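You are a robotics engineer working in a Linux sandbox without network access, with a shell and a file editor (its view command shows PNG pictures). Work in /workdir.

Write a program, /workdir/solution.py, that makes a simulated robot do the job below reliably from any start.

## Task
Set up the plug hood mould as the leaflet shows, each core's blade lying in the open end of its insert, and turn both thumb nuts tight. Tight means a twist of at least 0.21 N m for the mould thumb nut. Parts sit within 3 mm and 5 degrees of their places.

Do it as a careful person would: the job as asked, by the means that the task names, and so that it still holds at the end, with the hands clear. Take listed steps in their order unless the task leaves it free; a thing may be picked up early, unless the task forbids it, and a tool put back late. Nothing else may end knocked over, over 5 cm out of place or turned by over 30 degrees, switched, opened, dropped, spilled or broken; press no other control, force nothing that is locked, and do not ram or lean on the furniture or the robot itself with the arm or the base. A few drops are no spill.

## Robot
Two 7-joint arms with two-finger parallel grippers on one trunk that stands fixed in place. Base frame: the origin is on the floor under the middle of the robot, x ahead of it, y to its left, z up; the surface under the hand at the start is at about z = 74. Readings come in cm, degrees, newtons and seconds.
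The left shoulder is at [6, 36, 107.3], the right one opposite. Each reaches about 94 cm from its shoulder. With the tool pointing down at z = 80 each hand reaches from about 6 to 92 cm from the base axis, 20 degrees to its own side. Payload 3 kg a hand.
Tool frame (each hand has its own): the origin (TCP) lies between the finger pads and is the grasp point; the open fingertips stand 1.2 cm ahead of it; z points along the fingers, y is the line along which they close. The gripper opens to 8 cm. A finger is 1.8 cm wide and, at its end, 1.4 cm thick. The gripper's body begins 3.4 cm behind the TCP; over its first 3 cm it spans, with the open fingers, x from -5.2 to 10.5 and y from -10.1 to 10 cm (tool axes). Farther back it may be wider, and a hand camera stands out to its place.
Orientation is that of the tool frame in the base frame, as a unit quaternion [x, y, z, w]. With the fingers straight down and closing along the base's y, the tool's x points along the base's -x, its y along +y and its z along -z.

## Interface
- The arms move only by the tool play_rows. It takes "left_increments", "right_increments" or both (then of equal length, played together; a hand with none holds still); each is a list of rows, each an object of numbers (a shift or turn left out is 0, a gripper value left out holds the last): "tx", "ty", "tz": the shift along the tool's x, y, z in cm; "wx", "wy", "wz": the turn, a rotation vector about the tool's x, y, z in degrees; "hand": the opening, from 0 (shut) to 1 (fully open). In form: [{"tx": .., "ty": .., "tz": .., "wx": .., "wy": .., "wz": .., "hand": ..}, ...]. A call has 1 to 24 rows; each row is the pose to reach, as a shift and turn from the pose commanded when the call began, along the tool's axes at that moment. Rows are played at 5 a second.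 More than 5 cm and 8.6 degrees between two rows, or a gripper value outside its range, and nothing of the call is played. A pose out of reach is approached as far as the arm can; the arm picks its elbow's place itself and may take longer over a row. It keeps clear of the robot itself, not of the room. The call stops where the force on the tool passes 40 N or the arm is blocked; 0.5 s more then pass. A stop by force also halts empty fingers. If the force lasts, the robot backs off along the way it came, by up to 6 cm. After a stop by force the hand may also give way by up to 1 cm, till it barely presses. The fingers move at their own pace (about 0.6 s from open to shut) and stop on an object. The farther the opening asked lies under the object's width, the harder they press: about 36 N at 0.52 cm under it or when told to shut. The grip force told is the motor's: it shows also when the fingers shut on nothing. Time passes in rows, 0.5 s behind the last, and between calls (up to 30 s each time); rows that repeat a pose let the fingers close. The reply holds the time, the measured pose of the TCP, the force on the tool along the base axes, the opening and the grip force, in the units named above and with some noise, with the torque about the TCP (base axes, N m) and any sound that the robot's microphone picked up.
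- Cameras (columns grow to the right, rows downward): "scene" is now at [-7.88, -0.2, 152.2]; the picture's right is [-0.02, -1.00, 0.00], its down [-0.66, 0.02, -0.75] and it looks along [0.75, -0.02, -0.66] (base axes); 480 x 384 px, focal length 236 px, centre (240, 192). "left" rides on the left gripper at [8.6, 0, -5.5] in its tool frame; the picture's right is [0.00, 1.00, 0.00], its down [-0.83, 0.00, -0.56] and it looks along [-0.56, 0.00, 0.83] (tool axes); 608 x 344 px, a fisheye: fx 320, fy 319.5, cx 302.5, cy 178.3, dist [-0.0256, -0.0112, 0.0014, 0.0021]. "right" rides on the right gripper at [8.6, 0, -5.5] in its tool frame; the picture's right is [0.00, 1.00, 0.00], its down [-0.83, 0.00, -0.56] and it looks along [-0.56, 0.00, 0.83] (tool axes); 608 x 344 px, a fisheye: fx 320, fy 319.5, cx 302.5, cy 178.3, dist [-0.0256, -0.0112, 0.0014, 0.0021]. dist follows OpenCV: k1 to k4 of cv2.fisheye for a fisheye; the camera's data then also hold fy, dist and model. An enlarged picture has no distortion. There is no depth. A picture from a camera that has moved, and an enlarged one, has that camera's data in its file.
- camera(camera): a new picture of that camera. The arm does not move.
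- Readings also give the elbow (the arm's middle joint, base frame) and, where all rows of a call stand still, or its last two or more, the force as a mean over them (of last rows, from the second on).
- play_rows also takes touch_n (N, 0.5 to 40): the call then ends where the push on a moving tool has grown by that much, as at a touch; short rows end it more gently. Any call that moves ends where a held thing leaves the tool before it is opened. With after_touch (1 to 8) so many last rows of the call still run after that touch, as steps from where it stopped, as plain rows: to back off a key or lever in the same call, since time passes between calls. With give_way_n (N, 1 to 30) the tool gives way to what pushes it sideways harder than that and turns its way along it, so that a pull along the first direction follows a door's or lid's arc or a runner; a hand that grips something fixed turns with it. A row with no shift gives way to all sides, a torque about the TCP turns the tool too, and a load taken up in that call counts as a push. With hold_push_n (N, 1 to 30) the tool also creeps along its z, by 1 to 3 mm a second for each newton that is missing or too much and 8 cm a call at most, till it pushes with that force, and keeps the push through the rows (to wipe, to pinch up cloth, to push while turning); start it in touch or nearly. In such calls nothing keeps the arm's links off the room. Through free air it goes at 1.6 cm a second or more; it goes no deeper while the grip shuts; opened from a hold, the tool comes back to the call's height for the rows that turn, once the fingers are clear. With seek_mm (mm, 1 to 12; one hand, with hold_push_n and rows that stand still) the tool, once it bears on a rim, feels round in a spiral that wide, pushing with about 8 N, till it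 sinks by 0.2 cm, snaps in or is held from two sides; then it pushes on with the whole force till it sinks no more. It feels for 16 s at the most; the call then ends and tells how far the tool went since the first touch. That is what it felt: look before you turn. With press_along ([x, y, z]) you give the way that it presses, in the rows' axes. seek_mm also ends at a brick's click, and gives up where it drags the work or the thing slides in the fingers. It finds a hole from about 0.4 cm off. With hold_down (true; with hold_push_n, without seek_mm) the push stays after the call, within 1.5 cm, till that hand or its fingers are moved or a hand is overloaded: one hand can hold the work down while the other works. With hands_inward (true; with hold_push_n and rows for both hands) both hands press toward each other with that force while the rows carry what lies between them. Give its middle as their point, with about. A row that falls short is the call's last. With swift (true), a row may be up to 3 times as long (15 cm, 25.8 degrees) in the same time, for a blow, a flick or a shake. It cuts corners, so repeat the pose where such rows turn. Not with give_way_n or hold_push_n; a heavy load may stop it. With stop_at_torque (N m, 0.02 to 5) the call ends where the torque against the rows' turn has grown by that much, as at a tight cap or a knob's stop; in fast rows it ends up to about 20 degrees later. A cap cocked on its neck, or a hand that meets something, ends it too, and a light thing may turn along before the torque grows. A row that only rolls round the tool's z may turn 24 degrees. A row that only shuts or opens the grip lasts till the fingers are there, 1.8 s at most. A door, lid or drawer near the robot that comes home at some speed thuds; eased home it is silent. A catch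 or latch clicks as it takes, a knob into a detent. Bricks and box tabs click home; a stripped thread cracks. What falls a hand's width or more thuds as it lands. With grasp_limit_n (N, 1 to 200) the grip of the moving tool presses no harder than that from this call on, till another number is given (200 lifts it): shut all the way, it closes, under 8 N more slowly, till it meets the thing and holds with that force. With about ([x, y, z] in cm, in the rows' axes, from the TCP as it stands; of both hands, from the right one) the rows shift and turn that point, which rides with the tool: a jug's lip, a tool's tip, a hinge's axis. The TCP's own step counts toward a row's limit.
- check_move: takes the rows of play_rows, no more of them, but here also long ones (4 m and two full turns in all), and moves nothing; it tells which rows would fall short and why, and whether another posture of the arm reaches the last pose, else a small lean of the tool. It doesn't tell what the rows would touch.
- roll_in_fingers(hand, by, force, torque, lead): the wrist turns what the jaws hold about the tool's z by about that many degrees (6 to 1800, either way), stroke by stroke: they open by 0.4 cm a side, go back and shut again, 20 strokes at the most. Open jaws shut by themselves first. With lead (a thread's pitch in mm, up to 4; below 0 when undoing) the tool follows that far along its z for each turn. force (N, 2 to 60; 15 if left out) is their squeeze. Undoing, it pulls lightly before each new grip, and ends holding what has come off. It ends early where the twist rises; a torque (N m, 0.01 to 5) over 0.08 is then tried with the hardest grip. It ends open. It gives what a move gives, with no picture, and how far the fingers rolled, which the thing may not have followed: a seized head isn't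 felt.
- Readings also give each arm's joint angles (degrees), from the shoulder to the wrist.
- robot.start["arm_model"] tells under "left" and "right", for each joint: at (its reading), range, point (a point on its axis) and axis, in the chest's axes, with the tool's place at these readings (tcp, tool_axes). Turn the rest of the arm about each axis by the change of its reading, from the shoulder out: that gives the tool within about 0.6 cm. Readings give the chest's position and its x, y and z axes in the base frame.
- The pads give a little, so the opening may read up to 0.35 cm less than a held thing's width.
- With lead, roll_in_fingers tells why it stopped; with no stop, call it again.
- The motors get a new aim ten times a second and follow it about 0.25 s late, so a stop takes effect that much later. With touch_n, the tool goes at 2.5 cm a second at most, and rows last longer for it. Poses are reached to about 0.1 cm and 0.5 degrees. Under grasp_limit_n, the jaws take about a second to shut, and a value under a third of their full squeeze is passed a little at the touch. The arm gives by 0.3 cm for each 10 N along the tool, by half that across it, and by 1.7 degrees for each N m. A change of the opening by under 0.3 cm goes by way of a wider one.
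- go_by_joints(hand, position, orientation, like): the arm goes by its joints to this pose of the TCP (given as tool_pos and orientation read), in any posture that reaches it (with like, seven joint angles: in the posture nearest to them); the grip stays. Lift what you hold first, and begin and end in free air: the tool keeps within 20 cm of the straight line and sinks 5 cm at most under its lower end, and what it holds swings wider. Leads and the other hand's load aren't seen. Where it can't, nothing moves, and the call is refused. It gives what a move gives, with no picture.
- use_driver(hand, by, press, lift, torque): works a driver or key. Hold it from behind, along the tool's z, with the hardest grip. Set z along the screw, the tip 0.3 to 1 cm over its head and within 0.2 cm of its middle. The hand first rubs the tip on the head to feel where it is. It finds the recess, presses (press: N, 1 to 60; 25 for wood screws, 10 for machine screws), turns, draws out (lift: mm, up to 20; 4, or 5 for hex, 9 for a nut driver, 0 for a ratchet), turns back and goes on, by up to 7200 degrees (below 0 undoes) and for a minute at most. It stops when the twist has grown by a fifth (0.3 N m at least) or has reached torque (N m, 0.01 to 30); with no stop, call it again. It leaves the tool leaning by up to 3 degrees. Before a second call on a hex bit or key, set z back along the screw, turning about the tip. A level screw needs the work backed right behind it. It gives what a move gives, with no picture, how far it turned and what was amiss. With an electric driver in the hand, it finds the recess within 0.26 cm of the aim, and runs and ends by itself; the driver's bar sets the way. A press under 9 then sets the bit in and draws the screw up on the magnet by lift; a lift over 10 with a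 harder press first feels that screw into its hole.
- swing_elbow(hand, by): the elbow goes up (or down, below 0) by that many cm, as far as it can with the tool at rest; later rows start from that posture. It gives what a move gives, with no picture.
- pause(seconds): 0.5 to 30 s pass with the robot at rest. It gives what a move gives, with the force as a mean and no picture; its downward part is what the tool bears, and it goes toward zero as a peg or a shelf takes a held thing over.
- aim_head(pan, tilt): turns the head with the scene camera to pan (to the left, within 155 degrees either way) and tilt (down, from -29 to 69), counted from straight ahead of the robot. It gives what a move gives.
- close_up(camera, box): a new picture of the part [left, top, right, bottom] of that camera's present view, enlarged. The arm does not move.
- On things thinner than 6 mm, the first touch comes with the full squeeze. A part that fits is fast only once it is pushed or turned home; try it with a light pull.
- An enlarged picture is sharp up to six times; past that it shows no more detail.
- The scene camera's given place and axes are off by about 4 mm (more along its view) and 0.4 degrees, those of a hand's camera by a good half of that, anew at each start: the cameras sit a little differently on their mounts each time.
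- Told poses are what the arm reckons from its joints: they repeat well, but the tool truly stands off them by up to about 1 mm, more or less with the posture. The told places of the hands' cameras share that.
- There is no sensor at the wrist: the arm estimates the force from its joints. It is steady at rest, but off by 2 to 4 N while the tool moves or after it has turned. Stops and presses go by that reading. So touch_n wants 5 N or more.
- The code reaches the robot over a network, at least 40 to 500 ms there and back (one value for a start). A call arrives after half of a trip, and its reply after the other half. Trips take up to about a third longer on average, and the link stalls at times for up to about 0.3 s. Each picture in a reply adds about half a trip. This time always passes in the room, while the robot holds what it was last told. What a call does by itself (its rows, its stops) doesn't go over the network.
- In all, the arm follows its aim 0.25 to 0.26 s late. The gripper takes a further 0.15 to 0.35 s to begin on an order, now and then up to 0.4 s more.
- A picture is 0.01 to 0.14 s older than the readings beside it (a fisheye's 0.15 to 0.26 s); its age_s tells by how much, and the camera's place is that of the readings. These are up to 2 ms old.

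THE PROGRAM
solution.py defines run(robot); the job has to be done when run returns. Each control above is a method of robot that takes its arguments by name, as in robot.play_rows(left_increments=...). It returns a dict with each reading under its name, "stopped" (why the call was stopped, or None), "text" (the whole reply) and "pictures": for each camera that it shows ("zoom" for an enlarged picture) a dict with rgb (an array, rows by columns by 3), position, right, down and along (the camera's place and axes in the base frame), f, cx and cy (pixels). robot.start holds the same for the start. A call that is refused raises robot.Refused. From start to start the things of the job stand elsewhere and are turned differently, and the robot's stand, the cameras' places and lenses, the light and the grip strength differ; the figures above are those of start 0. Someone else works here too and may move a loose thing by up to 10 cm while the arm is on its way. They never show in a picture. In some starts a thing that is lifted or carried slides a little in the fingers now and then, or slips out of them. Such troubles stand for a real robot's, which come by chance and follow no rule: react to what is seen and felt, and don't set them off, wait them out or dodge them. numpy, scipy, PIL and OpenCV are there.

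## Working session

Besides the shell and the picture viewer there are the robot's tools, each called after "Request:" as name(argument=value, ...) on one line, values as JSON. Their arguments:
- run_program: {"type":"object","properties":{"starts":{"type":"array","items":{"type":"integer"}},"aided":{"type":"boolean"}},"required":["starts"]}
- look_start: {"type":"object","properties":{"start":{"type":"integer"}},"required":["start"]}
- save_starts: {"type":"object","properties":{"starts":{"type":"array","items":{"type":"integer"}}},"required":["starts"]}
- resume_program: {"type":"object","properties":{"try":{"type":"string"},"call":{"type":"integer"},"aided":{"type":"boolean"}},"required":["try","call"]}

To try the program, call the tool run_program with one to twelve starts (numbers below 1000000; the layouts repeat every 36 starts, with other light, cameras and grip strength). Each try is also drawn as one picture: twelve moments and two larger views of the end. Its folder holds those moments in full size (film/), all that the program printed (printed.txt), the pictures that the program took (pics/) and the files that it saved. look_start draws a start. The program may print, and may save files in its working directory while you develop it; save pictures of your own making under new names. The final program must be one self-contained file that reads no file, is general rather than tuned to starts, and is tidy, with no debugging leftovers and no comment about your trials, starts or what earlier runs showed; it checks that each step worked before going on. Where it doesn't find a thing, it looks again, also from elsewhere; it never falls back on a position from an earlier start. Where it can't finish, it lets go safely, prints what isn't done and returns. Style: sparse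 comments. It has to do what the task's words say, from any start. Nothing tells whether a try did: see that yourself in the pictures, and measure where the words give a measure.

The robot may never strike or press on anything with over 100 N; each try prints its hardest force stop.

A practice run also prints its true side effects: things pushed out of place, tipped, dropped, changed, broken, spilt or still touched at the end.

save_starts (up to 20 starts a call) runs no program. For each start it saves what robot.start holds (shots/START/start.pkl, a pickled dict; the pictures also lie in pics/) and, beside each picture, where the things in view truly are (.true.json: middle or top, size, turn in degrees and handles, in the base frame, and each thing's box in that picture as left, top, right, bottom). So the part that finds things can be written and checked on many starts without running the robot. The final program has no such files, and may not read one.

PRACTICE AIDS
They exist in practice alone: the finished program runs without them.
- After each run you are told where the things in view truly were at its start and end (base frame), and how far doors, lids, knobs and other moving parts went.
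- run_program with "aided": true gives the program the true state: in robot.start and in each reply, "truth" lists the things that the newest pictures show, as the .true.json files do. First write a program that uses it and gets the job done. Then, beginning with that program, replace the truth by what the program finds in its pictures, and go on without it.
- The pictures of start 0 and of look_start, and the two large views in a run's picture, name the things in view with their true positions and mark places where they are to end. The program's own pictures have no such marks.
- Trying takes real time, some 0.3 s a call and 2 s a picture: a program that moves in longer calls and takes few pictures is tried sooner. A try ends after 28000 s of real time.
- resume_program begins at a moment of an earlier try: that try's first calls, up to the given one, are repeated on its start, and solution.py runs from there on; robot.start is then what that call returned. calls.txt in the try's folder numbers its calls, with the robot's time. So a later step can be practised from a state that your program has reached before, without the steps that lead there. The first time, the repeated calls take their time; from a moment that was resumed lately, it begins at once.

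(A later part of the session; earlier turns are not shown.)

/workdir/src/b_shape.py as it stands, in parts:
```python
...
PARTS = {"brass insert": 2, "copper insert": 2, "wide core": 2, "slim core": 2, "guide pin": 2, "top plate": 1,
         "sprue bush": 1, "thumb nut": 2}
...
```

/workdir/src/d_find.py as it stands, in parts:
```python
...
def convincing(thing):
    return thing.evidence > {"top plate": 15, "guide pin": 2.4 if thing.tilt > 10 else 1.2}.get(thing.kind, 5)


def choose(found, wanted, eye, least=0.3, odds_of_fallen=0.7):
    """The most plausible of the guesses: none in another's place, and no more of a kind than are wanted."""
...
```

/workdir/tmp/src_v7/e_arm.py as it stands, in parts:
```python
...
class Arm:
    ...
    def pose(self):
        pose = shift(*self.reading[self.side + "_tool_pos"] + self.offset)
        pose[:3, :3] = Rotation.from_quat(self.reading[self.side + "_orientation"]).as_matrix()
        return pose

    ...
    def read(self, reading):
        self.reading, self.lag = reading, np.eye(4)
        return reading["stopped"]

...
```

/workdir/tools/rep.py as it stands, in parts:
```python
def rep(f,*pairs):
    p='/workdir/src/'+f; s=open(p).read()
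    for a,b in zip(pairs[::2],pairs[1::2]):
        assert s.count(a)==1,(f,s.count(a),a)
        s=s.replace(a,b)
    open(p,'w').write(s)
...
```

```bash
cd /workdir; cat src/g_job.py
```

```text
# ---------------------------------------------------------------- looking round

LOOKALIKES = {"brass insert": "copper insert", "copper insert": "brass insert", "wide core": "slim core",
              "slim core": "wide core", "thumb nut": "sprue bush", "sprue bush": "thumb nut"}


def flattened(thing, level):
    return Thing(thing.kind, shift(*thing.pose[:2, 3], level) @ turn("z", heading(thing.pose)), thing.score)


class Scout(Bench):
    """Moves the hands about and finds the things."""

    def __init__(self, robot):
        super().__init__([Arm(robot, "left"), Arm(robot, "right")])
        self.robot, self.head_mend, self.bound_for = robot, None, None
        self.load = None  # the held part, posed in the tool's frame
        self.inspected, self.decoys = [], []

    def travel(self, arm, goal, opening=None):
        if self.active not in (None, arm):
            self.park()
        self.active, self.bound_for = arm, goal
        near = np.vstack([fingers(arm.opening)[::3], fingers(opening or arm.opening)[1::3]])
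        if self.load:
            near = np.vstack([near, carry(self.load.pose, np.vstack([self.load.shape.corners, self.load.shape.points]))])
        stopped = arm.play(self.route(arm, goal, near) + [goal] * 2, opening)
        distance, angle = separation(arm.pose, goal)
        if stopped or distance > 1 or angle > 5:
            raise Setback(stopped or "the arm fell short")
        arm.raise_elbow()

    def park(self):
        arm = self.active
        if not arm:
            return
        try:
            self.travel(arm, arm.home)
        except Setback:
            arm.feel(shift(z=max(arm.home[2, 3] - arm.pose[2, 3], 0)) @ arm.pose, 0.5, 15)
        if separation(arm.pose, arm.home)[0] > 3 or abs(arm.joints[2]) > 0.8:
            arm.unwind()
        self.active = None

    def overview(self):
        lens = self.robot.start["pictures"]["scene"]
        size = np.array(lens["rgb"].shape[1::-1]) * lens["f"] / 1060
        middles = grid([0, -0.95, 0.95], [-0.46, 0.47]) * size + (lens["cx"], lens["cy"])
        boxes = [np.r_[at - size / 2, at + size / 2].tolist() for at in middles]
        return stitch([self.robot.close_up(camera="scene", box=box)["pictures"]["zoom"] for box in boxes])

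    def begin(self):
        """Finds the bolster, calibrates the three cameras on it, and then finds the parts."""
        self.park()
        for arm in self.arms:
            arm.play(between(arm.pose, arm.home, 4))
        self.robot.aim_head(pan=(0, 12, -12)[len(self.setbacks) % 3], tilt=46)
        picture = self.overview()
        view, ahead = View(picture), np.array([66, 0, self.level])
        sighting = (find_fixture(view, "bolster", range(-30, 31, 2), ahead, (24, 36), rise=0.5)
                    or find_fixture(view, "bolster", range(0, 360, 2), ahead, (36, 60), rise=0.5))
        if not sighting:
            raise Setback("the bolster is not in sight")
        self.bolster = flattened(sighting, self.level)
        self.map_fixtures(view)
        places = {arm: self.calibrate_hand(arm) for arm in self.arms[::-1]}
        middle = np.mean(list(places.values()), axis=0)
        for arm, place in places.items():
            arm.offset = arm.offset + middle - place
        self.level, self.bolster = middle[2], Thing("bolster", shift(*middle) @ turn("z", heading(self.bolster.pose)))
        self.head_mend, _ = calibrate([view], [sighting], self.bolster, [0.4, 0.4, 0.6] + [0.007] * 3, [0.03] * 3 + [1e-3] * 3)
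        self.survey(picture)

    def calibrate_hand(self, arm):
        """Learns how the hand's camera truly sits by looking at the bolster from all round. Gives where that is."""
        views, sightings = [], []
        for yaw, pitch, distance in ((-50, 0, 19), (0, 0, 18), (60, -15, 21), (120, 25, 17)):
            middle = carry(self.bolster.pose, (0, 2 * arm.sign, SLAB_TOP))
            self.travel(arm, arm.facing(middle, distance, -arm.sign * yaw, pitch), 8)
            view = arm.look(middle, 14)
            sighting = find_fixture(view, "bolster", heading(self.bolster.pose) + np.arange(-2, 3), self.bolster.pose[:3, 3],
                                    (2.5, 2.5), rise=0.3, lean=0.005)
            if sighting:
                views.append(view)
                sightings.append(sighting)
                self.bolster = flattened(sighting, self.level)
        if len(views) < 3:
            raise Setback(f"the {arm.side} hand's camera does not make out the bolster")
        arm.mend, bolster = calibrate(views, sightings, self.bolster, [0.25] * 3 + [0.005] * 3, [1, 1, 0.07, 1e-3, 1e-3, 0.05])
        self.bolster = flattened(bolster, self.level)
        return bolster.pose[:3, 3]

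    def map_fixtures(self, view):
        self.fixtures = find_leaflets(view, self.bolster)
        for kind, most, least in (("rack", 18, 0.33), ("pin block", 90, 0.42), ("bush block", 45, 0.45)):
            found = find_fixture(view, kind, heading(self.bolster.pose) + np.arange(-most, most + 1, 3),
                                 carry(self.bolster.pose, (8, -5, 0)), (24, 48), self.standing, least)
            self.fixtures += [found] if found else []

    def follow_bolster(self, view):
        stayed = settle([view], self.bolster, self.seated)
        guesses = scan(view, "bolster", attitudes_of("bolster"), self.bolster.pose[:3, 3], (12, 12))
        best = best_of([stayed] + [settle([view], guess, reaches=COARSE) for guess in best_of(guesses, 4)], 1)[0]
        distance, angle = separation(best.pose, self.bolster.pose)
        if best.score > 0.3 and (distance > 0.25 or angle > 1):
            self.bolster = flattened(best, self.level)

    def guesses(self, view, kind, rests, centre, half, known, anywhere=False):
        """Where a part may be on the bench or, if anywhere, also on top of the other things or in a seat."""
        surfaces = [(centre, half)]
        for thing in known if anywhere else ():
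            if thing.kind in DECKS:
                surfaces.append((np.r_[thing.middle[:2], thing.low[2] + DECKS[thing.kind]], (thing.high - thing.low)[:2] / 2))
        found = [thing for at, extent in surfaces for thing in candidates(view, kind, rests, at, extent, known)]
        found += self.lodged(view, kind, known) if anywhere else []
        if anywhere and kind != "top plate" and view.scale(centre) > 15:
            for spot in carry(self.bolster.pose, grid([0], [-8, 0, 8], [SLAB_TOP + 1.2])):
                found += tumbled(view, kind, spot, 4.5, known)
        found = [thing for thing in discounted(view, found, known)
                 if (convincing(thing) or not self.perched(thing) and kind != "top plate")
                 and any(np.hypot(*(thing.middle - arm.pivots[0])[:2]) < 92 for arm in self.arms)]
        for thing in found:
            strikes = sum(np.linalg.norm(thing.middle - decoy) < 1.2 for decoy in self.decoys)
            thing.score, thing.evidence = thing.score * 0.78 ** strikes, thing.evidence * 0.6 ** strikes
        return found

    def lodged(self, view, kind, known):
        """Fitted guesses for a part that has dropped into one of the empty seats."""
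        things = [settle([view], Thing(kind, self.bolster.pose @ seat.pose), known) for seat in SEATS[len(self.done):]
                  if seat.kind == kind or seat.kind == LOOKALIKES.get(kind) and kind not in ROUND]
        return things + [settle([view], thing, known) for thing in reversals(things)]

    def survey(self, picture, fallen=None):
        """Lists the loose parts. One kind of them may have fallen and lie anyhow."""
        view = View(picture, self.head_mend)
        self.follow_bolster(view)
        self.map_fixtures(view)
        checks = [(thing, settle([view], thing, self.standing)) for thing in self.loose if thing in self.inspected]
        self.loose = [thing for thing, seen in checks if seen.score > 0.4 and separation(thing.pose, seen.pose)[0] < 0.5]
        wanted = Counter(PARTS) - Counter(thing.kind for thing in self.done + self.loose)
        centre, found = carry(self.bolster.pose, (-2, 0, 0)), []
        for kind in wanted:
            rests = RESTS[kind][:None if kind == fallen else 2 if kind in ("guide pin", "sprue bush") else 1]
            found += self.guesses(view, kind, rests, centre, (36, 42), self.standing + self.loose, kind == fallen)
        self.loose += choose(found, wanted, view.eye)
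        note("survey", self.fixtures, view=view, things=self.loose + self.standing)

    def search(self, kind, near):
        """Looks the bench over with the hands' cameras, from the point near outward."""
        spots = carry(self.bolster.pose, grid([-20, -2, 14], [-26, -9, 9, 27], [0]))
        for spot in [np.r_[near[:2], self.level]] + sorted(spots, key=lambda at: np.linalg.norm(at - near)):
            arm = self.arms[int(spot[1] < 0)]
            for pose in (arm.facing(spot, distance, 0, pitch) for distance in (23, 30) for pitch in (25, 10, -5)):
                joints = arm.posture(pose)
                if joints is not None and (self.room(pose, fingers(8), arm.links(joints), self.standing) > 0.9 * ROOMY).all():
                    self.travel(arm, pose, 8)
                    view, known = arm.look(spot, 15), self.standing + self.loose + arm.jaws
                    found = choose(self.guesses(view, kind, RESTS[kind], spot, (12, 12), known, True), PARTS, view.eye, 0.4)[:1]
                    self.loose += found
                    if found:
                        return True
                    break
        return False

    def inspect(self, arm, thing):
        """Takes a close look at a loose part and notes how it lies."""
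        self.loose.remove(thing)
        view = arm.look(thing.middle, min(thing.shape.radius + 3.5, 11))
        blockers, askew = self.standing + arm.jaws, self.perched(thing)
        spots = [np.r_[thing.middle[:2], level] for level in (self.level, thing.low[2])[:1 + askew]]
        bulky = self.fixtures + self.seated + [other for other in self.loose if other.kind in DECKS]
        found = [settle([view], guess, blockers, rise=0.05)
                 for kind in {thing.kind, LOOKALIKES.get(thing.kind, thing.kind)} for rest in RESTS[kind] for spot in spots
                 for guess in clear_of(bulky + [self.bolster] * (spot is spots[0]),
                                       sweep_around(view, kind, attitudes_of(kind, rest), spot, 3, 0.15, 4), 2)]
        found += [settle([view], guess, blockers, rise=0.05) for guess in reversals(found)]
        found.append(settle([view], thing, blockers, (0.15, 0.1, 0.08), 0.05))
        if askew:
            found += [settle([view], guess, blockers, rise=0.15, lean=0.1) for guess in best_of(found, 3) + [thing]]
            found += self.lodged(view, thing.kind, blockers)
        if thing.kind != "top plate" and (askew or best_of(found, 1)[0].score < 0.55):
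            found += tumbled(view, thing.kind, thing.middle, 3.5, blockers + self.loose)
        found = discounted(view, found, blockers + [other for other in self.loose if other.kind in DECKS])
        for pin in found if thing.kind == "guide pin" else ():
            if pin.tilt > 10:
                pin.score = pin_score(view, pin, blockers)
            if (np.linalg.norm(pin.middle - thing.middle) < 0.6 and abs(pin.tilt - thing.tilt) < 10
                    and abs(pin.pose[:3, 2] @ thing.pose[:3, 2]) > 0.98):
                pin.score += 0.12  # it mirrors the mat and is faint, but two views agree
                pin.evidence += 0.6 * (pin.tilt < 10)
        seen = choose([guess for guess in found if convincing(guess)], PARTS, view.eye, 0.45, 1)
        wanted = [other for other in seen if other.kind == thing.kind][:1]
        for new in seen[:1] + wanted:
            self.loose = [other for other in self.loose if other is not new and not overlap(other, new)] + [new]
            self.inspected.append(new)
        if not wanted:
            self.decoys.append(thing.middle)
            raise Setback(f"the {thing.kind} is not where it was seen")
        self.refine_neighbours(view, wanted[0], blockers)
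        return wanted[0]

    def refine_neighbours(self, view, thing, blockers):
        """Places what stands beside the thing more exactly than the head's camera could."""
        def refined(other):
            if other in self.inspected or other.kind in ("rack", "leaflet") or other.gap(thing.middle[None], 6) >= 6:
                return other
            seen = settle([view], other, [one for one in blockers + self.loose if one is not other], COARSE[1:], 0.05)
            return seen if seen.score > 0.55 and convincing(seen) and np.less(separation(seen.pose, other.pose), (0.6, 5)).all() else other

        self.fixtures, self.loose = [refined(other) for other in self.fixtures], [refined(other) for other in self.loose]

    def regard_load(self, arm, view, blockers, spins=()):
        """Notes how the part sits in the fingers, where it may have slid, or spun as they closed."""
        kind, tool = self.load.kind, arm.pose

        def fitted(pose, spread):
            def moved(x):
                return tool @ about(UP * PAD, twist(x)) @ inverse(tool) @ pose

            x = adjust(lambda x: [(view, SHAPES[kind], inverse(view.pose) @ moved(x), blockers)], spread, (0.3, 0.2, 0.12, 0.07))
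            return Thing(kind, moved(x), support(view, Thing(kind, moved(x)), blockers)[0])

        stayed = fitted(tool @ self.load.pose, [0.08, 0.08, 0.06, 0.008, 0.01, 0.008])
        turned = [tool @ about(UP * PAD, turn("y", angle)) @ self.load.pose for angle in range(-30, 31, 3)]
        turned += [about(carry(tool, UP * PAD), turn("z", angle)) @ tool @ self.load.pose for angle in spins]
        slides = grid(np.arange(-9, 10) * 0.1, [0], np.arange(-9, 10) * 0.1) @ tool[:3, :3].T
        guesses = best_of([guess for pose in turned for guess in sweep(view, kind, [pose], slides, 0.1)], 4) + [stayed]
        slid = best_of([fitted(guess.pose, [0.3, 0.08, 0.3, 0.01, 0.04, 0.01]) for guess in guesses], 1)[0]
        doubt = angle_between(slid.pose[:3, 2], stayed.pose[:3, 2]) / 250
        best = slid if slid.score - doubt > max(1.15 * stayed.score + 0.04, 0.48) else stayed
        note("load", inverse(tool) @ stayed.pose @ inverse(self.load.pose), stayed.score, "slid" + "!" * (best is slid),
             inverse(tool) @ slid.pose @ inverse(self.load.pose), slid.score, best, view=view, things=[best])
        if best.score > 0.3:
            self.load = Thing(kind, inverse(tool) @ best.pose)
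        return best.score

    def locate_mould(self, view, seat, blockers):
        """The pose of the bolster as the picture shows it round the seat, or None."""
        mould = [self.bolster] + self.seated
        base = mould.pop(-1 if seat.kind == "sprue bush" else 0)
        spot, blockers = carry(self.bolster.pose @ seat.pose, UP * seat.depth), mould + blockers

        def score(x):
            return support(view, Thing(base.kind, about(spot, twist(x)) @ base.pose), blockers)[0]

        def fitted(start):
            return adjust(lambda x: [(view, base.shape, inverse(view.pose) @ about(spot, twist(x)) @ base.pose, blockers)],
                          [0.2, 0.2, 0.06, 0.002, 0.002, 0.006], (0.35, 0.25, 0.15, 0.1, 0.07), start)

        x, slides = fitted(np.zeros(6)), np.arange(-7, 8) * 0.1
        if score(x) < 0.62:
            x = max(x, fitted(max(grid(slides, slides, [0], [0], [0], [0]), key=score)), key=score)
        note("aim", twist(x), np.array([score(x), 1]), view=view, things=[blockers[-1], Thing(base.kind, about(spot, twist(x)) @ base.pose)])
        return about(spot, twist(x * (1, 1, 1, 0, 0, 1))) @ self.bolster.pose if score(x) > 0.38 else None

    def aim(self, arm, seat):
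        """Looks at the held part and its seat together. Gives the pose of the bolster as this hand sees it."""
        def part():
            return Thing(seat.kind, arm.pose @ self.load.pose) if self.load else self.due

        view = arm.look(carry(part().pose, (0, 0, 0.3)), 7)
        if self.load and self.regard_load(arm, view, [self.bolster] + self.seated + arm.jaws) < 0.3:
            raise Setback(f"the {seat.kind} sits badly in the fingers")
        mould = self.locate_mould(view, seat, arm.jaws + [part()])
        if mould is None and seat.kind == "top plate":
            arm.glide(shift(*-5 * self.bolster.pose[:3, 0]) @ arm.pose, 1)  # the plate itself may block the view
            mould = self.locate_mould(arm.look(self.due.middle, 8), seat, arm.jaws + [part()])
        if mould is None:
            raise Setback("the bolster is not where it was seen")
        return mould

    def view_seat(self, arm, seat):
        """Looks at a part that was let go in its seat. Gives whether it sits there, and the part as seen, if at all."""
        expected, blockers = self.due, [self.bolster] + self.seated + arm.jaws
        view = arm.look(expected.middle, min(expected.shape.radius + 3, 11))
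        mould = self.locate_mould(view, seat, arm.jaws + [expected])
        if mould is not None:
            expected = Thing(seat.kind, mould @ seat.pose)
        there = settle([view], expected, blockers, (0.2, 0.12, 0.08))
        astray = [settle([view], Thing(seat.kind, shift(z=rise) @ expected.pose), blockers, rise=0.1, lean=0.05) for rise in (0.5, 1)]
        astray = [thing for thing in astray if np.linalg.norm(np.cross(thing.middle - there.middle, unit(there.middle - view.eye))) > 0.2]
        astray += [settle([view], thing, blockers) for thing in reversals([there])]
        best = max([there] + astray, key=lambda thing: thing.score * (1.15 if thing is there else 1))
        note("seat", there, there.middle - expected.middle, astray, view=view, things=[best])
        if best.score < 0.25:
            return False, None
        return best is there and np.linalg.norm(there.middle - expected.middle) < min(0.27, there.score - 0.33), best
```

```bash
cd /workdir; cat src/h_run.py
```

```text
# ---------------------------------------------------------------- the job

STROKE, TIGHT_TORQUE = 285, 0.3
THREAD_RUN = 0.75  # a nut slides down its stud to this height above the plate, where the thread takes
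NUT_TOOL = shift(z=2.05) @ DOWN  # high enough for the fingertips to pass over the guide pin
TAPS = [radius * turn("z", angle)[:2, 0] for radius, step in ((0, 360), (0.13, 60), (0.25, 30)) for angle in range(0, 360, step)]
EMPTY, MOST_SETBACKS = 0.15, 24


class Job(Scout):
    def __init__(self, robot):
        super().__init__(robot)
        self.move, self.lost_at = None, None
        self.nut = None  # a nut that is on its stud but not tight yet: the arm, its final pose, and how far it has to go

    def hover_over(self, arm, move):
        """A pose above the grip from which to look, shifted aside where things are close."""
        joints, others = arm.posture(move.pick), self.others(move.thing)

        def ease(offset):
            pose = shift(*offset) @ move.pick
            room = self.room(pose, fingers(5), arm.links(joints) + offset, others)
            return (room / ROOMY).min() - 0.1 * np.hypot(*offset[:2]) + (arm.posture(pose) is not None)

        offsets = grid([0, -1, 1], [0, -1, 1], [HOVER])
        return shift(*offsets[0] if joints is None else max(offsets, key=ease)) @ move.pick

    def approach(self, things, planner):
        """Brings a hand over the easiest of the things. Gives the move to make with it, or None."""
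        for looks in range(5):
            move = min(filter(None, map(planner, things)), key=lambda option: option.cost, default=None)
            if not move:
                return None
            distance, angle = separation(move.arm.pose, shift(z=HOVER) @ move.pick)
            if not looks or distance > 2.5 or angle > 17:
                self.travel(move.arm, self.hover_over(move.arm, move), max(move.opening, 5))
                if looks < 3:
                    things = [self.inspect(move.arm, move.thing)]
                    continue
            return move

    def next_move(self, seat):
        things = [thing for thing in self.loose if thing.kind == seat.kind]
        if not things:
            raise Setback(f"no {seat.kind} is in sight")
        things = [thing for thing in things if self.perched(thing) and self.bolster.gap(thing.middle[None], 5) < 5] or things
        move = self.approach(things, lambda thing: self.plan(thing, seat))
        if not move:
            neighbours = [other for other in self.loose if any(0 < np.linalg.norm(other.middle - thing.middle) - 1
                                                               < thing.shape.radius + 5 for thing in things)]
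            move = self.approach(neighbours, lambda thing: self.relocation(thing, alike(thing.kind, thing.pose)[0]))
        if not move:
            self.decoys += [thing.middle for thing in things]
            self.inspected = [thing for thing in self.inspected if thing not in things]
            raise Setback(f"no {seat.kind} is within reach")
        return move

    def check_grip(self):
        hold = self.move.hold
        if not EMPTY < self.move.arm.opening < hold.width + 0.3 + 3 * abs(hold.slant[1, 2]):
            raise Setback(f"the {self.move.thing.kind} is not in the fingers")

    def pick(self, move):
        arm, thing, self.move = move.arm, move.thing, move
        above = self.hover_over(arm, move)
        arm.play(between(arm.pose, above, 1) + [above] * 3, move.opening)
        for height, stride in ((3, 0.5), (0, 0.5), (0, 0.2)):
            if height or separation(arm.pose, move.pick)[0] > 0.25:
                arm.feel(shift(z=height) @ move.pick, stride, 8)
        if separation(arm.pose, move.pick)[0] > 0.25:
            raise Setback(f"the fingers met something on the way to the {thing.kind}")
        arm.glide(move.pick)
        self.loose.remove(thing)
        if move.way == "rake":
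            return
        arm.set_opening(0)
        self.check_grip()
        off = untwist(inverse(arm.pose) @ move.pick) * (1, 0, 1, 0, 1, 0)
        self.load = Thing(thing.kind, twist(off) @ inverse(move.hold.pose))
        if move.way != "drag":
            arm.glide(shift(z=3) @ arm.pose, 1)
            self.check_grip()

    def let_go(self, arm, opening):
        arm.set_opening(opening)
        self.load = None
        arm.glide(shift(z=HOVER) @ arm.pose, 0.8)

    def set_down(self, arm, target, release):
        self.travel(arm, shift(z=1.5) @ target @ inverse(self.load.pose))
        spins = range(-45, 46, 3) if "core" in self.load.kind else ()
        self.regard_load(arm, arm.look(carry(arm.pose, self.load.middle), 7), arm.jaws, spins)
        goal = target @ inverse(self.load.pose)
        arm.glide(shift(z=0.8) @ goal, 0.5)
        arm.lower(shift(z=0.1) @ goal, 0.05)
        self.loose.append(Thing(self.load.kind, target))
        self.inspected.append(self.loose[-1])
        self.let_go(arm, release)

    def draw_near(self, move):
        move.arm.feel(shift(*move.target[:2, 3] - move.thing.pose[:2, 3], 0.05) @ move.arm.pose, 0.5, 15)
        slide = move.arm.pose[:2, 3] - move.pick[:2, 3]
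        self.loose.append(Thing(move.thing.kind, shift(*slide) @ move.thing.pose))
        if move.way == "rake":
            move.arm.glide(shift(*-0.4 * unit(slide)) @ move.arm.pose)
        self.let_go(move.arm, move.release)

    def insert(self, move, seat):
        """Lowers the held part into its seat. Gives the seat's pose as this hand sees it and how far short it stopped."""
        arm, place = move.arm, inverse(self.bolster.pose) @ move.target
        home, entered = {"top plate": (0.2, 0.3), "thumb nut": (1, 1.6)}.get(seat.kind, (0.12, 0.4))
        self.travel(arm, shift(z=seat.depth + 1.1) @ move.target @ inverse(self.load.pose))
        for taps in (1, 1, 7, len(TAPS)):
            target = self.aim(arm, seat) @ place
            goal = target @ inverse(self.load.pose)
            distance, angle = separation(goal, move.target @ move.hold.pose)
            if (distance > 0.4 or angle > 3) and not self.effort(arm, goal, Thing(seat.kind, target), [move.release], self.others(None))[1]:
                raise Setback(f"the {seat.kind} has slid in the fingers")
            for tap in TAPS[:taps] if separation(arm.pose, goal)[1] < 2.5 else ():
                arm.glide(shift(*tap, seat.depth + 0.3) @ goal, 0.4)
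                short = arm.lower(shift(*tap) @ goal, home)
                self.check_grip()
                note("short", arm.pose[:3, 3] - goal[:3, 3], tap)
                if short < entered:
                    return shift(*tap) @ target, short
                if short > seat.depth + 0.6 and taps > 1:
                    raise Setback(f"something lies in the place of the {seat.kind}")
                arm.glide(shift(z=seat.depth + 0.4 - short) @ arm.pose, 0.4)
            arm.glide(shift(z=seat.depth + 0.9) @ goal, 0.5)
        raise Setback(f"the {seat.kind} does not go in")

    def install(self, seat):
        move = self.next_move(seat)
        self.pick(move)
        if move.way == "seat":
            target, short = self.insert(move, seat)
            if seat.kind == "thumb nut":
                if short < THREAD_RUN / 2:
                    raise Setback("the thumb nut meets no thread")
                self.nut, self.load = (move.arm, target, min(short, THREAD_RUN)), None
                return
            self.let_go(move.arm, move.release)
            seated, seen = self.view_seat(move.arm, seat)
            if not seated:
                self.loose += [seen] if seen else []
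                self.inspected.append(seen)
                raise Setback(f"the {seat.kind} does not sit in its place")
            self.tick_off(seat)
        elif move.way == "shift":
            self.set_down(move.arm, move.target, move.release)
        else:
            self.draw_near(move)
        self.shifts += move.way != "seat"
        if self.shifts > 5:
            raise Setback(f"no good grip on the {seat.kind} is found")

    def tighten(self, seat):
        """Runs the nut down in long strokes, then turns it until the wrist feels it tight."""
        arm, target, short = self.nut

        def tool(rise):
            return shift(*target[:3, 3] + UP * max(rise, 0)) @ turn("z", heading(arm.pose @ DOWN)) @ NUT_TOOL

        def stroke(degrees, rise, stride):
            arm.roll(arm.roll_to_middle() - degrees / 2, 4)
            arm.glide(tool(rise))
            arm.set_opening(0)
            if arm.opening < 2:
                self.nut = None
                raise Setback("the thumb nut is not on its stud")
            arm.roll(degrees, 0, stride)

        if separation(arm.pose, tool(short))[0] > 2:
            target = self.due.pose
            self.travel(arm, tool(HOVER), 5)
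            target = self.aim(arm, seat) @ seat.pose
            arm.glide(tool(3))
            for _ in range(2):
                arm.feel(tool(short), 0.4)
            if separation(arm.pose, tool(short))[0] > 0.3:
                raise Setback("the fingers met something on the way to the thumb nut")
        for done in range(int(short / (THREAD_PITCH * STROKE / 360))):
            self.nut = arm, target, short - (done + 1) * THREAD_PITCH * STROKE / 360
            stroke(STROKE, self.nut[2] - 0.1, 20)
        for _ in range(6):
            arm.roll(arm.roll_to_middle(), 4)
            arm.glide(tool(0))
            if arm.turn_until(TIGHT_TORQUE):
                break
        else:
            arm.set_opening(0)
            if not arm.feel(shift(z=3) @ arm.pose, 0.3):
                self.nut, self.load = None, Thing(seat.kind, inverse(NUT_TOOL))
            raise Setback("the thumb nut does not get tight")
        stroke(70, 0, 10)
        self.let_go(arm, 4.2)
        if not self.view_seat(arm, seat)[0]:
            self.nut = arm, target, 0.3
            raise Setback("the thumb nut is not down on the plate")
        self.nut = None
        self.tick_off(seat)

    def tick_off(self, seat):
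        self.done.append(seat)
        self.setbacks, self.shifts, self.decoys = [], 0, []

    def free_hand(self):
        """Puts down whatever the working hand holds and takes the hand away."""
        arm = self.active
        if not arm:
            return
        arm.rest()
        if self.load and arm.opening < EMPTY:
            self.load, self.lost_at = None, arm.pose[:3, 3]
        if not self.load and arm.opening > EMPTY and arm.squeeze > 5:
            arm.set_opening(arm.opening + 1)
        if arm.pose[2, 3] < self.level + 9:
            arm.feel(shift(z=3.5) @ arm.pose, 0.5, 20)
        if self.load:
            held, hold = Thing(self.load.kind, arm.pose @ self.load.pose), self.move.hold._replace(pose=inverse(self.load.pose))
            targets = self.free_poses(held, self.move.target)
            _, target, release = min((self.landing(arm, held, one, arm.pose, targets) for one in (hold, self.move.hold)),
                                     key=lambda option: option[0])
            if target is None:
                raise Setback(f"there is nowhere to put the {held.kind} down")
            self.set_down(arm, target, release)
        self.park()

    def recover(self, seat):
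        """Looks the bench over again, with the hands' cameras too where a part is missing or doubtful."""
        earlier_loss = self.lost_at
        self.free_hand()
        self.survey(self.overview(), None if self.nut else seat.kind)
        guesses = [thing for thing in self.loose if thing.kind == seat.kind]
        doubtful = [thing for thing in guesses if thing not in self.inspected and (thing.score < 0.48 or len(self.decoys) > 1)]
        missing = sum(other.kind == seat.kind for other in SEATS[len(self.done):]) > len(guesses) - len(doubtful)
        if missing and not self.nut and (len(self.setbacks) % 2 or not guesses or self.lost_at is not earlier_loss):
            self.loose = [thing for thing in self.loose if thing not in doubtful]
            if not self.search(seat.kind, self.bolster.middle if self.lost_at is None else self.lost_at):
                self.loose += doubtful
                if not guesses or len(self.setbacks) % 9 == 0:
                    self.decoys = []  # one of them may have been the part after all

    def work(self):
        troubled = False
        while len(self.done) < len(SEATS) and len(self.setbacks) < MOST_SETBACKS:
            seat = SEATS[len(self.done)]
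            try:
                if self.head_mend is None:
                    self.begin()
                elif troubled:
                    self.recover(seat)
                elif self.nut:
                    self.tighten(seat)
                else:
                    self.install(seat)
                troubled = False
            except (Setback, self.robot.Refused) as trouble:
                print(f"Setback with the {seat.kind}: {trouble}")
                self.setbacks.append((self.active, self.bound_for))
                troubled = True

    def finish(self):
        for _ in range(3):
            try:
                self.free_hand()
            except (Setback, self.robot.Refused) as trouble:
                print(f"Setback while clearing the hands: {trouble}")
        left = [seat.kind for seat in SEATS[len(self.done):]]
        print("Not done: " + ", ".join(left) if left else "The mould is set up and both thumb nuts are tight.")


def run(robot):
    job = Job(robot)
    try:
        job.work()
    finally:
        job.finish()
```

```bash
cd /workdir; cat src/d_find.py; cat tools/rep.py; cat tmp/insp.py tmp/insp_sum.py
```

```text
# ---------------------------------------------------------------- searching

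COARSE = (0.5, 0.35, 0.25, 0.15, 0.1)


def best_of(things, count):
    return sorted(things, key=lambda thing: -thing.score)[:count]


def scan(view, kind, attitudes, centre, half, step=0.25):
    """Likely places within a rectangle on a level surface."""
    cell = min(24 * step, max(half))
    cells = grid(*[(np.arange(np.ceil(h / cell)) - (np.ceil(h / cell) - 1) / 2) * 2 * cell for h in half], [0])
    found = [thing for at in cells for thing in sweep_around(view, kind, attitudes, centre + at, cell, step, 3)]
    return [thing for thing in found if (np.abs(thing.middle - centre)[:2] < np.add(half, 0.3)).all()]


def find_fixture(view, kind, yaws, centre, half, known=(), least=0.33, **freedom):
    attitudes = [turn("z", yaw) for yaw in yaws]
    rough = clear_of(known, best_of(scan(view, kind, attitudes, centre, half, 0.5), 30), 3)
    nearer = [thing for r in rough for thing in sweep_around(view, kind, attitudes, r.pose[:3, 3], 2.5, count=2)]
    found = best_of([settle([view], thing, reaches=COARSE, **freedom) for thing in best_of(nearer, 4)], 1)
    return found[0] if found and found[0].score > least else None


def find_leaflets(view, bolster):
    """The leaflets are the white sheets that lean back behind the work."""
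    white = cv2.morphologyEx(view.rgb.min(2), cv2.MORPH_CLOSE, np.ones((5, 5)))
    white /= np.percentile(white, 97)
    slope, across, up = turn("y", 30), np.linspace(-20, 20, 14), np.linspace(0.5, 12, 7)
    inside = carry(slope, np.vstack([grid([0], across, [0.35]), grid([0], [-20.65, 20.65], up)]))
    outside = np.vstack([grid([-0.5], across, [0]), carry(slope, grid([0], [-21.35, 21.35], up))])
    places = grid(np.arange(12, 42, 0.4), np.arange(-75, 40, 0.4), [0])
    inner, outer = (sample(white, view.project(carry(bolster.pose, places[:, None] + p))) for p in (inside, outside))
    contrast, found = np.clip((inner - outer) / 0.15, -1, 1).mean(1) * np.median(inner, axis=1), []
    while contrast.max() > 0.36 and len(found) < 2:
        place = places[contrast.argmax()]
        found.append(settle([view], Thing("leaflet", bolster.pose @ shift(*place)), reaches=(1.2, 0.8) + COARSE))
        contrast[np.abs(places[:, 1] - place[1]) < 42] = 0
    return found


def overlap(a, b):
    if np.linalg.norm(a.middle - b.middle) > a.shape.radius + b.shape.radius:
        return False
    return any(one.gap(carry(other.pose, np.vstack([other.shape.points, other.shape.skin])), 0) < -0.25
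               for one, other in ((a, b), (b, a)))


def clear_of(known, things, count=None):
    return list(itertools.islice((thing for thing in things if not any(overlap(thing, other) for other in known)), count))


def reversals(things):
    """An insert or a pin has much the same outline both ways round."""
    things = [thing for thing in things if thing.score > 0.25]
    return ([Thing(t.kind, about(t.middle, turn("z", 180)) @ t.pose) for t in things if "insert" in t.kind]
            + [Thing(t.kind, t.pose @ about(t.shape.middle, turn("x", 180))) for t in things if t.kind == "guide pin"])


def pin_score(view, pin, known):
    """Two edges of something else go on beyond the pin's ends, and lack the sheen of a lying pin between them."""
    echo = max(support(view, Thing(pin.kind, pin.pose @ shift(z=z)), known)[0] for z in (-3, 3))
    across = np.cross(pin.pose[:3, 2], unit(pin.middle - view.eye))
    patch = view.project(pin.middle + grid(np.linspace(-0.33, 0.33, 7), np.linspace(-1.2, 1.2, 9)) @ (unit(across), pin.pose[:3, 2]))
    sheen = np.ptp(np.median(sample(view.tone, patch.reshape(7, 9, 2)).mean(2), axis=1)) / max(np.linalg.norm(across), 0.65)
    return (pin.score + 0.1 - 0.7 * echo) * (0.6 + 0.4 * ramp(sheen, 0.6, 1.5) if 45 < pin.tilt < 135 else 1)


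def candidates(view, kind, rests, centre, half, known, count=8):
    """Fitted guesses for a part on a level surface, clear of the known things."""
    found = []
    for rest in rests:
        rough = best_of(scan(view, kind, attitudes_of(kind, rest), centre, half), 60)
        for thing in rough:
            thing.score *= colour_match(view, thing)
        found += [settle([view], thing, known) for thing in clear_of(known, best_of(rough, 60), count)]
    found += [settle([view], thing, known) for thing in reversals(found)]
    for pin in found if kind == "guide pin" else ():
        pin.score = pin_score(view, pin, known)
    return found


def tumbled(view, kind, centre, span, known):
    """Fitted guesses for a part that leans on something, at any angle, near the centre."""
    attitudes = []
    for tilt in range(15, 180, 15):
        spins = [0] if kind in ROUND else np.linspace(0, 360, 4 * round(5 * np.sin(np.radians(tilt))), endpoint=False)
        attitudes += [turn("z", yaw) @ turn("y", tilt) @ turn("z", spin) @ shift(*-SHAPES[kind].middle)
                      for yaw in range(0, 360, 15) for spin in spins]
    rough = [thing for first in range(5) for thing in sweep_around(view, kind, attitudes[first::5], centre, span, 0.3, 8)]
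    for thing in rough:
        thing.score *= colour_match(view, thing)
    found = [settle([view], thing, known, COARSE, 0.5, 0.15) for thing in best_of(discounted(view, rough, known), 16)]
    flips = [Thing(kind, thing.pose @ about(thing.shape.middle, turn(axis, 180))) for thing in best_of(found, 4) for axis in "xyz"]
    found += [settle([view], thing, known, rise=0.3, lean=0.1) for thing in flips]
    return [thing for thing in clear_of([other for other in known if other.kind != "bolster"], found)
            if abs(thing.middle[2] - centre[2]) < 2 and any(other.gap(carry(thing.pose, thing.shape.corners), 1) < 0.5 for other in known)]


def discounted(view, things, known):
    """Lowers the scores of guesses by what they owe to the edges of known things."""
    def marks(thing):
        others = [other for other in known if other is not thing and in_line(view.eye, thing, other)]
        _, pixels, normals, lengths, _ = traced(view, thing.shape, inverse(view.pose) @ thing.pose, others)
        return np.c_[pixels, 5 * normals[:, 0] ** 2 - 5 * normals[:, 1] ** 2, 10 * normals.prod(1)], lengths

    taken = KDTree(np.vstack([marks(other)[0] for other in known]))
    for thing in things:
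        mine, lengths = marks(thing)
        owed = lengths @ (taken.query(mine)[0] < 1 + 0.16 * view.scale(thing.middle))
        thing.score, thing.evidence = thing.score - 0.5 * owed / (lengths.sum() + 0.4), thing.evidence - 0.5 * owed
    return things


def convincing(thing):
    return thing.evidence > {"top plate": 15, "guide pin": 2.4 if thing.tilt > 10 else 1.2}.get(thing.kind, 5)


def choose(found, wanted, eye, least=0.3, odds_of_fallen=0.7):
    """The most plausible of the guesses: none in another's place, and no more of a kind than are wanted."""
    def clash(a, b):
        alike = abs(a.shape.radius - b.shape.radius) < 3
        return overlap(a, b) or alike and np.linalg.norm(np.cross(a.middle - b.middle, unit(a.middle - eye))) < 0.9

    chosen = []
    for thing in sorted(found, key=lambda t: -t.evidence * t.score * (1 if t.tilt < 10 else odds_of_fallen)):
        if (thing.score > least and thing.evidence > 1 and sum(other.kind == thing.kind for other in chosen) < wanted[thing.kind]
                and not any(clash(thing, other) for other in chosen)):
            chosen.append(thing)
    return chosen


def calibrate(views, sightings, bolster, mount_spread, bolster_spread):
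    """The error of a camera's mount and the bolster's pose, from views and where each of them put the bolster."""
    spread, corners = np.r_[mount_spread, bolster_spread], bolster.shape.corners[:8]

    def model(x):
        return [(view, bolster.shape, inverse(view.told @ twist(x[:6])) @ bolster.pose @ twist(x[6:]), ()) for view in views]

    def misfit(x):
        return np.concatenate([(view.pixels(carry(seen, corners)) - view.project(carry(sighting.pose, corners))).ravel()
                               for (view, _, seen, _), sighting in zip(model(x), sightings)] + [3 * x / spread])

    x = adjust(model, spread, (0.25, 0.15, 0.1, 0.07), least_squares(misfit, np.zeros(12), x_scale=spread).x)
    return twist(x[:6]), Thing("bolster", bolster.pose @ twist(x[6:]))


def rep(f,*pairs):
    p='/workdir/src/'+f; s=open(p).read()
    for a,b in zip(pairs[::2],pairs[1::2]):
        assert s.count(a)==1,(f,s.count(a),a)
        s=s.replace(a,b)
    open(p,'w').write(s)
def span(f,a,b,new):
    p='/workdir/src/'+f; s=open(p).read(); i=s.index(a); j=s.index(b,i+1) if b else len(s)
    open(p,'w').write(s[:i]+new+s[j:])
# replays every inspect offline
exec(open('tools/lib.py').read())
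import re
out=[]
for run in [r[5:] for p in sys.argv[2].split(',') for r in sorted(glob.glob('runs/%s*'%p))][int(sys.argv[1])::2]:
    for l in open(f'runs/{run}/trace.txt'):
        m=re.match(r'#(\d+) (?:!! )?inspect (\w+) ([a-z ]+)\[(.*?)\] h(\S+) t(\S+) ',l)
        if not m: continue
        c=int(m[1]); kind=m[3]
        old='none' if '!!' in l else 'wrong' if 'WRONG' in l.split('->')[1] else 'ok'
        if old=='ok' and 'WRONG' not in l and kind!='guide pin' and float(m[6])<10 and c%4: continue
        j=restore(run,c-1); arm=j.arms[m[2]=='right']; p=picture(run,c); _S['truth']=j.log[c-1][2].get('truth')
        arm.look=lambda *a: View(dict(p,position=p['position']+arm.offset),arm.mend)
        mid=np.array(m[4].split(),float); thing=min(j.loose,key=lambda t:np.linalg.norm(t.middle-mid)+9*(t.kind!=kind))
        if np.linalg.norm(thing.middle-mid)>.3:
            if np.linalg.norm(thing.middle-mid)<5: j.loose.remove(thing)
            thing=Thing(kind,shift(*mid)@turn('z',float(m[5]))@turn('y',float(m[6]))@shift(*-SHAPES[kind].middle)); j.loose.append(thing)
        t0=time.time()
        try: r=j.inspect(arm,thing); txt=_fmt(r); new='wrong' if 'WRONG' in txt else 'ok'
        except Setback: new,txt,r='none','',None
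        near=min([np.linalg.norm(mid-t['centre']) for t in _S['truth'] or [] if NAMES.get(t['name'])==kind],default=99)
        out.append((run,c,kind,old,new,r.score if r else 0,near,time.time()-t0,txt))
pickle.dump(out,open('tmp/insp%s.pkl'%sys.argv[1],'wb'))
import pickle,numpy as np,collections
O=sum((pickle.load(open('/workdir/tmp/insp%d.pkl'%i,'rb')) for i in(0,1)),[])
print(collections.Counter(o[3:5] for o in O),'max t',max(o[7] for o in O))
print({k:np.percentile([o[5] for o in O if o[2]==k and o[4]=='ok'],[0,10]).round(2).tolist() for k in {o[2] for o in O}})
for o in O:
    if o[4]=='wrong' or o[4]=='none' and o[6]<3 or o[4]=='ok' and o[3]!='ok': print(o[0][4:],o[1],o[3],'->',o[4],'near %.1f'%o[6],o[8] or o[2])
```

```bash
cd /workdir; cat > /tmp/e.py <<'E'
exec(open('/workdir/tools/rep.py').read())
rep('d_find.py','''def clear_of(known''','''def agree(a, b):
    return np.linalg.norm(a.middle - b.middle) < 0.6 and abs(a.tilt - b.tilt) < 10 and abs(a.pose[:3, 2] @ b.pose[:3, 2]) > 0.98


def clear_of(known''')
rep('g_job.py','''            if (np.linalg.norm(pin.middle - thing.middle) < 0.6 and abs(pin.tilt - thing.tilt) < 10
                    and abs(pin.pose[:3, 2] @ thing.pose[:3, 2]) > 0.98):
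''','''            if agree(pin, thing):
''','''        seen = choose([guess for guess in found if convincing(guess)], PARTS, view.eye, 0.45, 1)
''','''        found = [guess for guess in found if convincing(guess) or agree(guess, thing) and guess.evidence > 3.8]
        seen = choose(found, PARTS, view.eye, 0.45, 1)
''')
E
python3 /tmp/e.py
export OMP_NUM_THREADS=1; (python3 tmp/insp.py 0 021,022,023,026 > tmp/o0.txt 2>&1 & python3 tmp/insp.py 1 021,022,023,026 > tmp/o1.txt 2>&1; wait); tail -3 tmp/o0.txt tmp/o1.txt; python3 tmp/insp_sum.py | cut -c1-220
```

```text
Counter({('ok', 'ok'): 335, ('none', 'ok'): 30, ('none', 'none'): 25, ('wrong', 'none'): 8, ('wrong', 'ok'): 6, ('wrong', 'wrong'): 3}) max t 2.006991386413574
{'slim core': [0.65, 0.72], 'wide core': [0.47, 0.67], 'guide pin': [0.56, 0.63], 'brass insert': [0.64, 0.67], 'thumb nut': [0.54, 0.63], 'copper insert': [0.61, 0.67], 'top plate': [0.66, 0.85], 'sprue bush': [0.63, 0.
start114 164 none -> ok near 0.1 wide core[ 54.69 -25.5   75.07] h57 t26 s0.76 e9.1 {-0.01 0.00 0.07 h0 T26}
start114 176 none -> ok near 0.1 wide core[ 54.67 -25.49  75.07] h56 t26 s0.74 e9.0 {-0.03 0.01 0.07 h0 T26}
start114 186 none -> ok near 0.1 wide core[ 54.67 -25.51  75.07] h57 t26 s0.74 e8.9 {-0.03 -0.01 0.07 h0 T26}
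start114 196 none -> ok near 0.1 wide core[ 54.66 -25.54  75.07] h57 t26 s0.72 e8.7 {-0.04 -0.04 0.07 h0 T26}
start114 206 none -> ok near 0.1 wide core[ 54.67 -25.51  75.08] h56 t26 s0.74 e8.9 {-0.03 -0.01 0.08 h0 T26}
start114 216 none -> ok near 0.1 wide core[ 54.7  -25.5   75.08] h57 t26 s0.72 e8.5 {0.00 0.00 0.08 h0 T26}
start114 226 none -> ok near 0.1 wide core[ 54.7  -25.51  75.08] h56 t26 s0.73 e8.7 {0.00 -0.01 0.08 h0 T26}
start114 236 none -> ok near 0.1 wide core[ 54.7  -25.48  75.08] h56 t26 s0.72 e8.7 {0.00 0.02 0.08 h0 T26}
start114 246 none -> ok near 0.1 wide core[ 54.68 -25.5   75.08] h56 t26 s0.74 e9.0 {-0.02 0.00 0.08 h0 T26}
start114 256 none -> ok near 0.1 wide core[ 54.7  -25.5   75.07] h57 t26 s0.74 e8.8 {-0.00 -0.00 0.07 h0 T26}
start114 266 none -> ok near 0.1 wide core[ 54.68 -25.48  75.08] h56 t26 s0.73 e8.7 {-0.02 0.02 0.08 h0 T26}
start114 276 none -> ok near 0.1 wide core[ 54.7  -25.5   75.08] h56 t26 s0.74 e8.8 {-0.00 -0.00 0.08 h0 T26}
start114 286 none -> ok near 0.1 wide core[ 54.68 -25.51  75.08] h56 t26 s0.74 e8.9 {-0.02 -0.01 0.08 h0 T26}
start114 296 none -> ok near 0.1 wide core[ 54.67 -25.5   75.08] h56 t26 s0.72 e8.6 {-0.03 -0.00 0.08 h0 T26}
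start114 306 none -> ok near 0.1 wide core[ 54.67 -25.51  75.07] h56 t26 s0.73 e8.8 {-0.03 -0.01 0.07 h0 T26}
start114 316 none -> ok near 0.1 wide core[ 54.68 -25.49  75.08] h56 t26 s0.73 e8.8 {-0.02 0.01 0.08 h0 T26}
start114 326 none -> ok near 0.1 wide core[ 54.65 -25.47  75.07] h57 t26 s0.73 e8.6 {-0.05 0.03 0.07 h0 T26}
start114 336 none -> ok near 0.1 wide core[ 54.7  -25.5   75.08] h56 t26 s0.73 e8.7 {0.00 0.00 0.08 h0 T26}
start114 346 none -> ok near 0.1 wide core[ 54.7  -25.5   75.08] h57 t26 s0.72 e8.6 {0.00 0.00 0.08 h0 T26}
start114 356 none -> ok near 0.1 wide core[ 54.72 -25.5   75.08] h56 t26 s0.73 e8.8 {0.02 -0.00 0.08 h0 T26}
start134 177 none -> ok near 0.2 guide pin[53.26 14.66 76.07] h-180 t0 s0.56 e2.4 {-0.04 -0.04 -0.03 h0 T0}
start134 216 none -> ok near 0.2 guide pin[53.26 14.66 76.08] h-0 t0 s0.58 e2.6 {-0.04 -0.04 -0.02 h0 T0}
start140 71 wrong -> wrong near 3.6 brass insert[64.38  4.05 77.21] h-3 t75 s0.66 e10.3 {WRONG 0.08 -0.25 0.41 h0 T29}
start140 140 wrong -> none near 1.6 brass insert
start140 143 wrong -> ok near 0.4 brass insert[64.3   4.35 76.72] h0 t29 s0.64 e10.3 {-0.00 0.05 -0.08 h0 T29}
start140 341 none -> none near 1.4 guide pin
start180 184 none -> ok near 0.4 guide pin[93.48 23.45 76.16] h0 t0 s0.68 e1.8 {-0.12 0.05 0.06 h0 T0}
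start188 96 wrong -> ok near 1.0 copper insert[69.36 -7.82 76.38] h-1 t0 s0.61 e8.3 {0.06 -0.02 -0.02 h-1 T0}
start188 266 wrong -> ok near 1.0 copper insert[69.22 -7.83 76.38] h-2 t0 s0.64 e9.3 {0.12 -0.03 -0.02 h-1 T0}
start216 142 none -> ok near 0.3 wide core[ 86.87 -12.52  75.55] h70 t0 s0.47 e4.4 {-0.03 -0.02 -0.05 h-1 T0}
start216 177 none -> ok near 0.1 wide core[ 86.88 -12.53  75.54] h70 t0 s0.50 e4.9 {-0.02 -0.03 -0.06 h-1 T0}
start124 172 wrong -> ok near 0.1 guide pin[57.53 10.82 76.08] h-180 t0 s0.63 e3.1 {0.03 -0.08 -0.02 h0 T0}
start136 242 none -> none near 1.5 guide pin
start157 141 wrong -> wrong near 0.1 copper insert[ 64.38 -13.67  77.14] h20 t68 s0.73 e11.1 {WRONG 0.08 -0.27 -0.26 h0 T127}
start157 241 wrong -> wrong near 1.7 wide core[ 83.48 -31.14  74.99] h-4 t26 s0.53 e5.9 {WRONG -2.12 -0.14 -0.61 h0 T0}
start157 244 none -> none near 2.2 wide core
start179 241 none -> ok near 0.0 guide pin[ 57.47 -18.11  74.61] h-28 t90 s0.68 e4.3 {-0.03 -0.01 0.01 h0 T90}
start179 304 none -> ok near 0.1 guide pin[ 57.28 -18.06  74.64] h-28 t90 s0.67 e4.2 {-0.22 0.04 0.04 h0 T90}
start179 605 none -> ok near 0.1 guide pin[ 57.29 -18.07  74.62] h-28 t90 s0.68 e3.8 {-0.21 0.03 0.02 h0 T90}
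start179 711 none -> ok near 0.1 guide pin[ 57.28 -18.08  74.62] h-28 t90 s0.64 e3.8 {-0.22 0.02 0.02 h0 T90}
start179 987 none -> ok near 0.1 guide pin[ 57.27 -18.06  74.63] h-28 t90 s0.67 e4.1 {-0.23 0.04 0.03 h0 T90}
start185 169 wrong -> ok near 0.1 wide core[ 55.96 -18.48  75.01] h52 t26 s0.78 e12.3 {-0.04 0.12 0.01 h0 T26}
start223 355 wrong -> ok near 0.4 thumb nut[62.87 -1.07 79.81] h0 t178 s0.54 e7.7 {0.07 -0.07 0.01 h0 T180}tail: option used in invalid context -- 3
```

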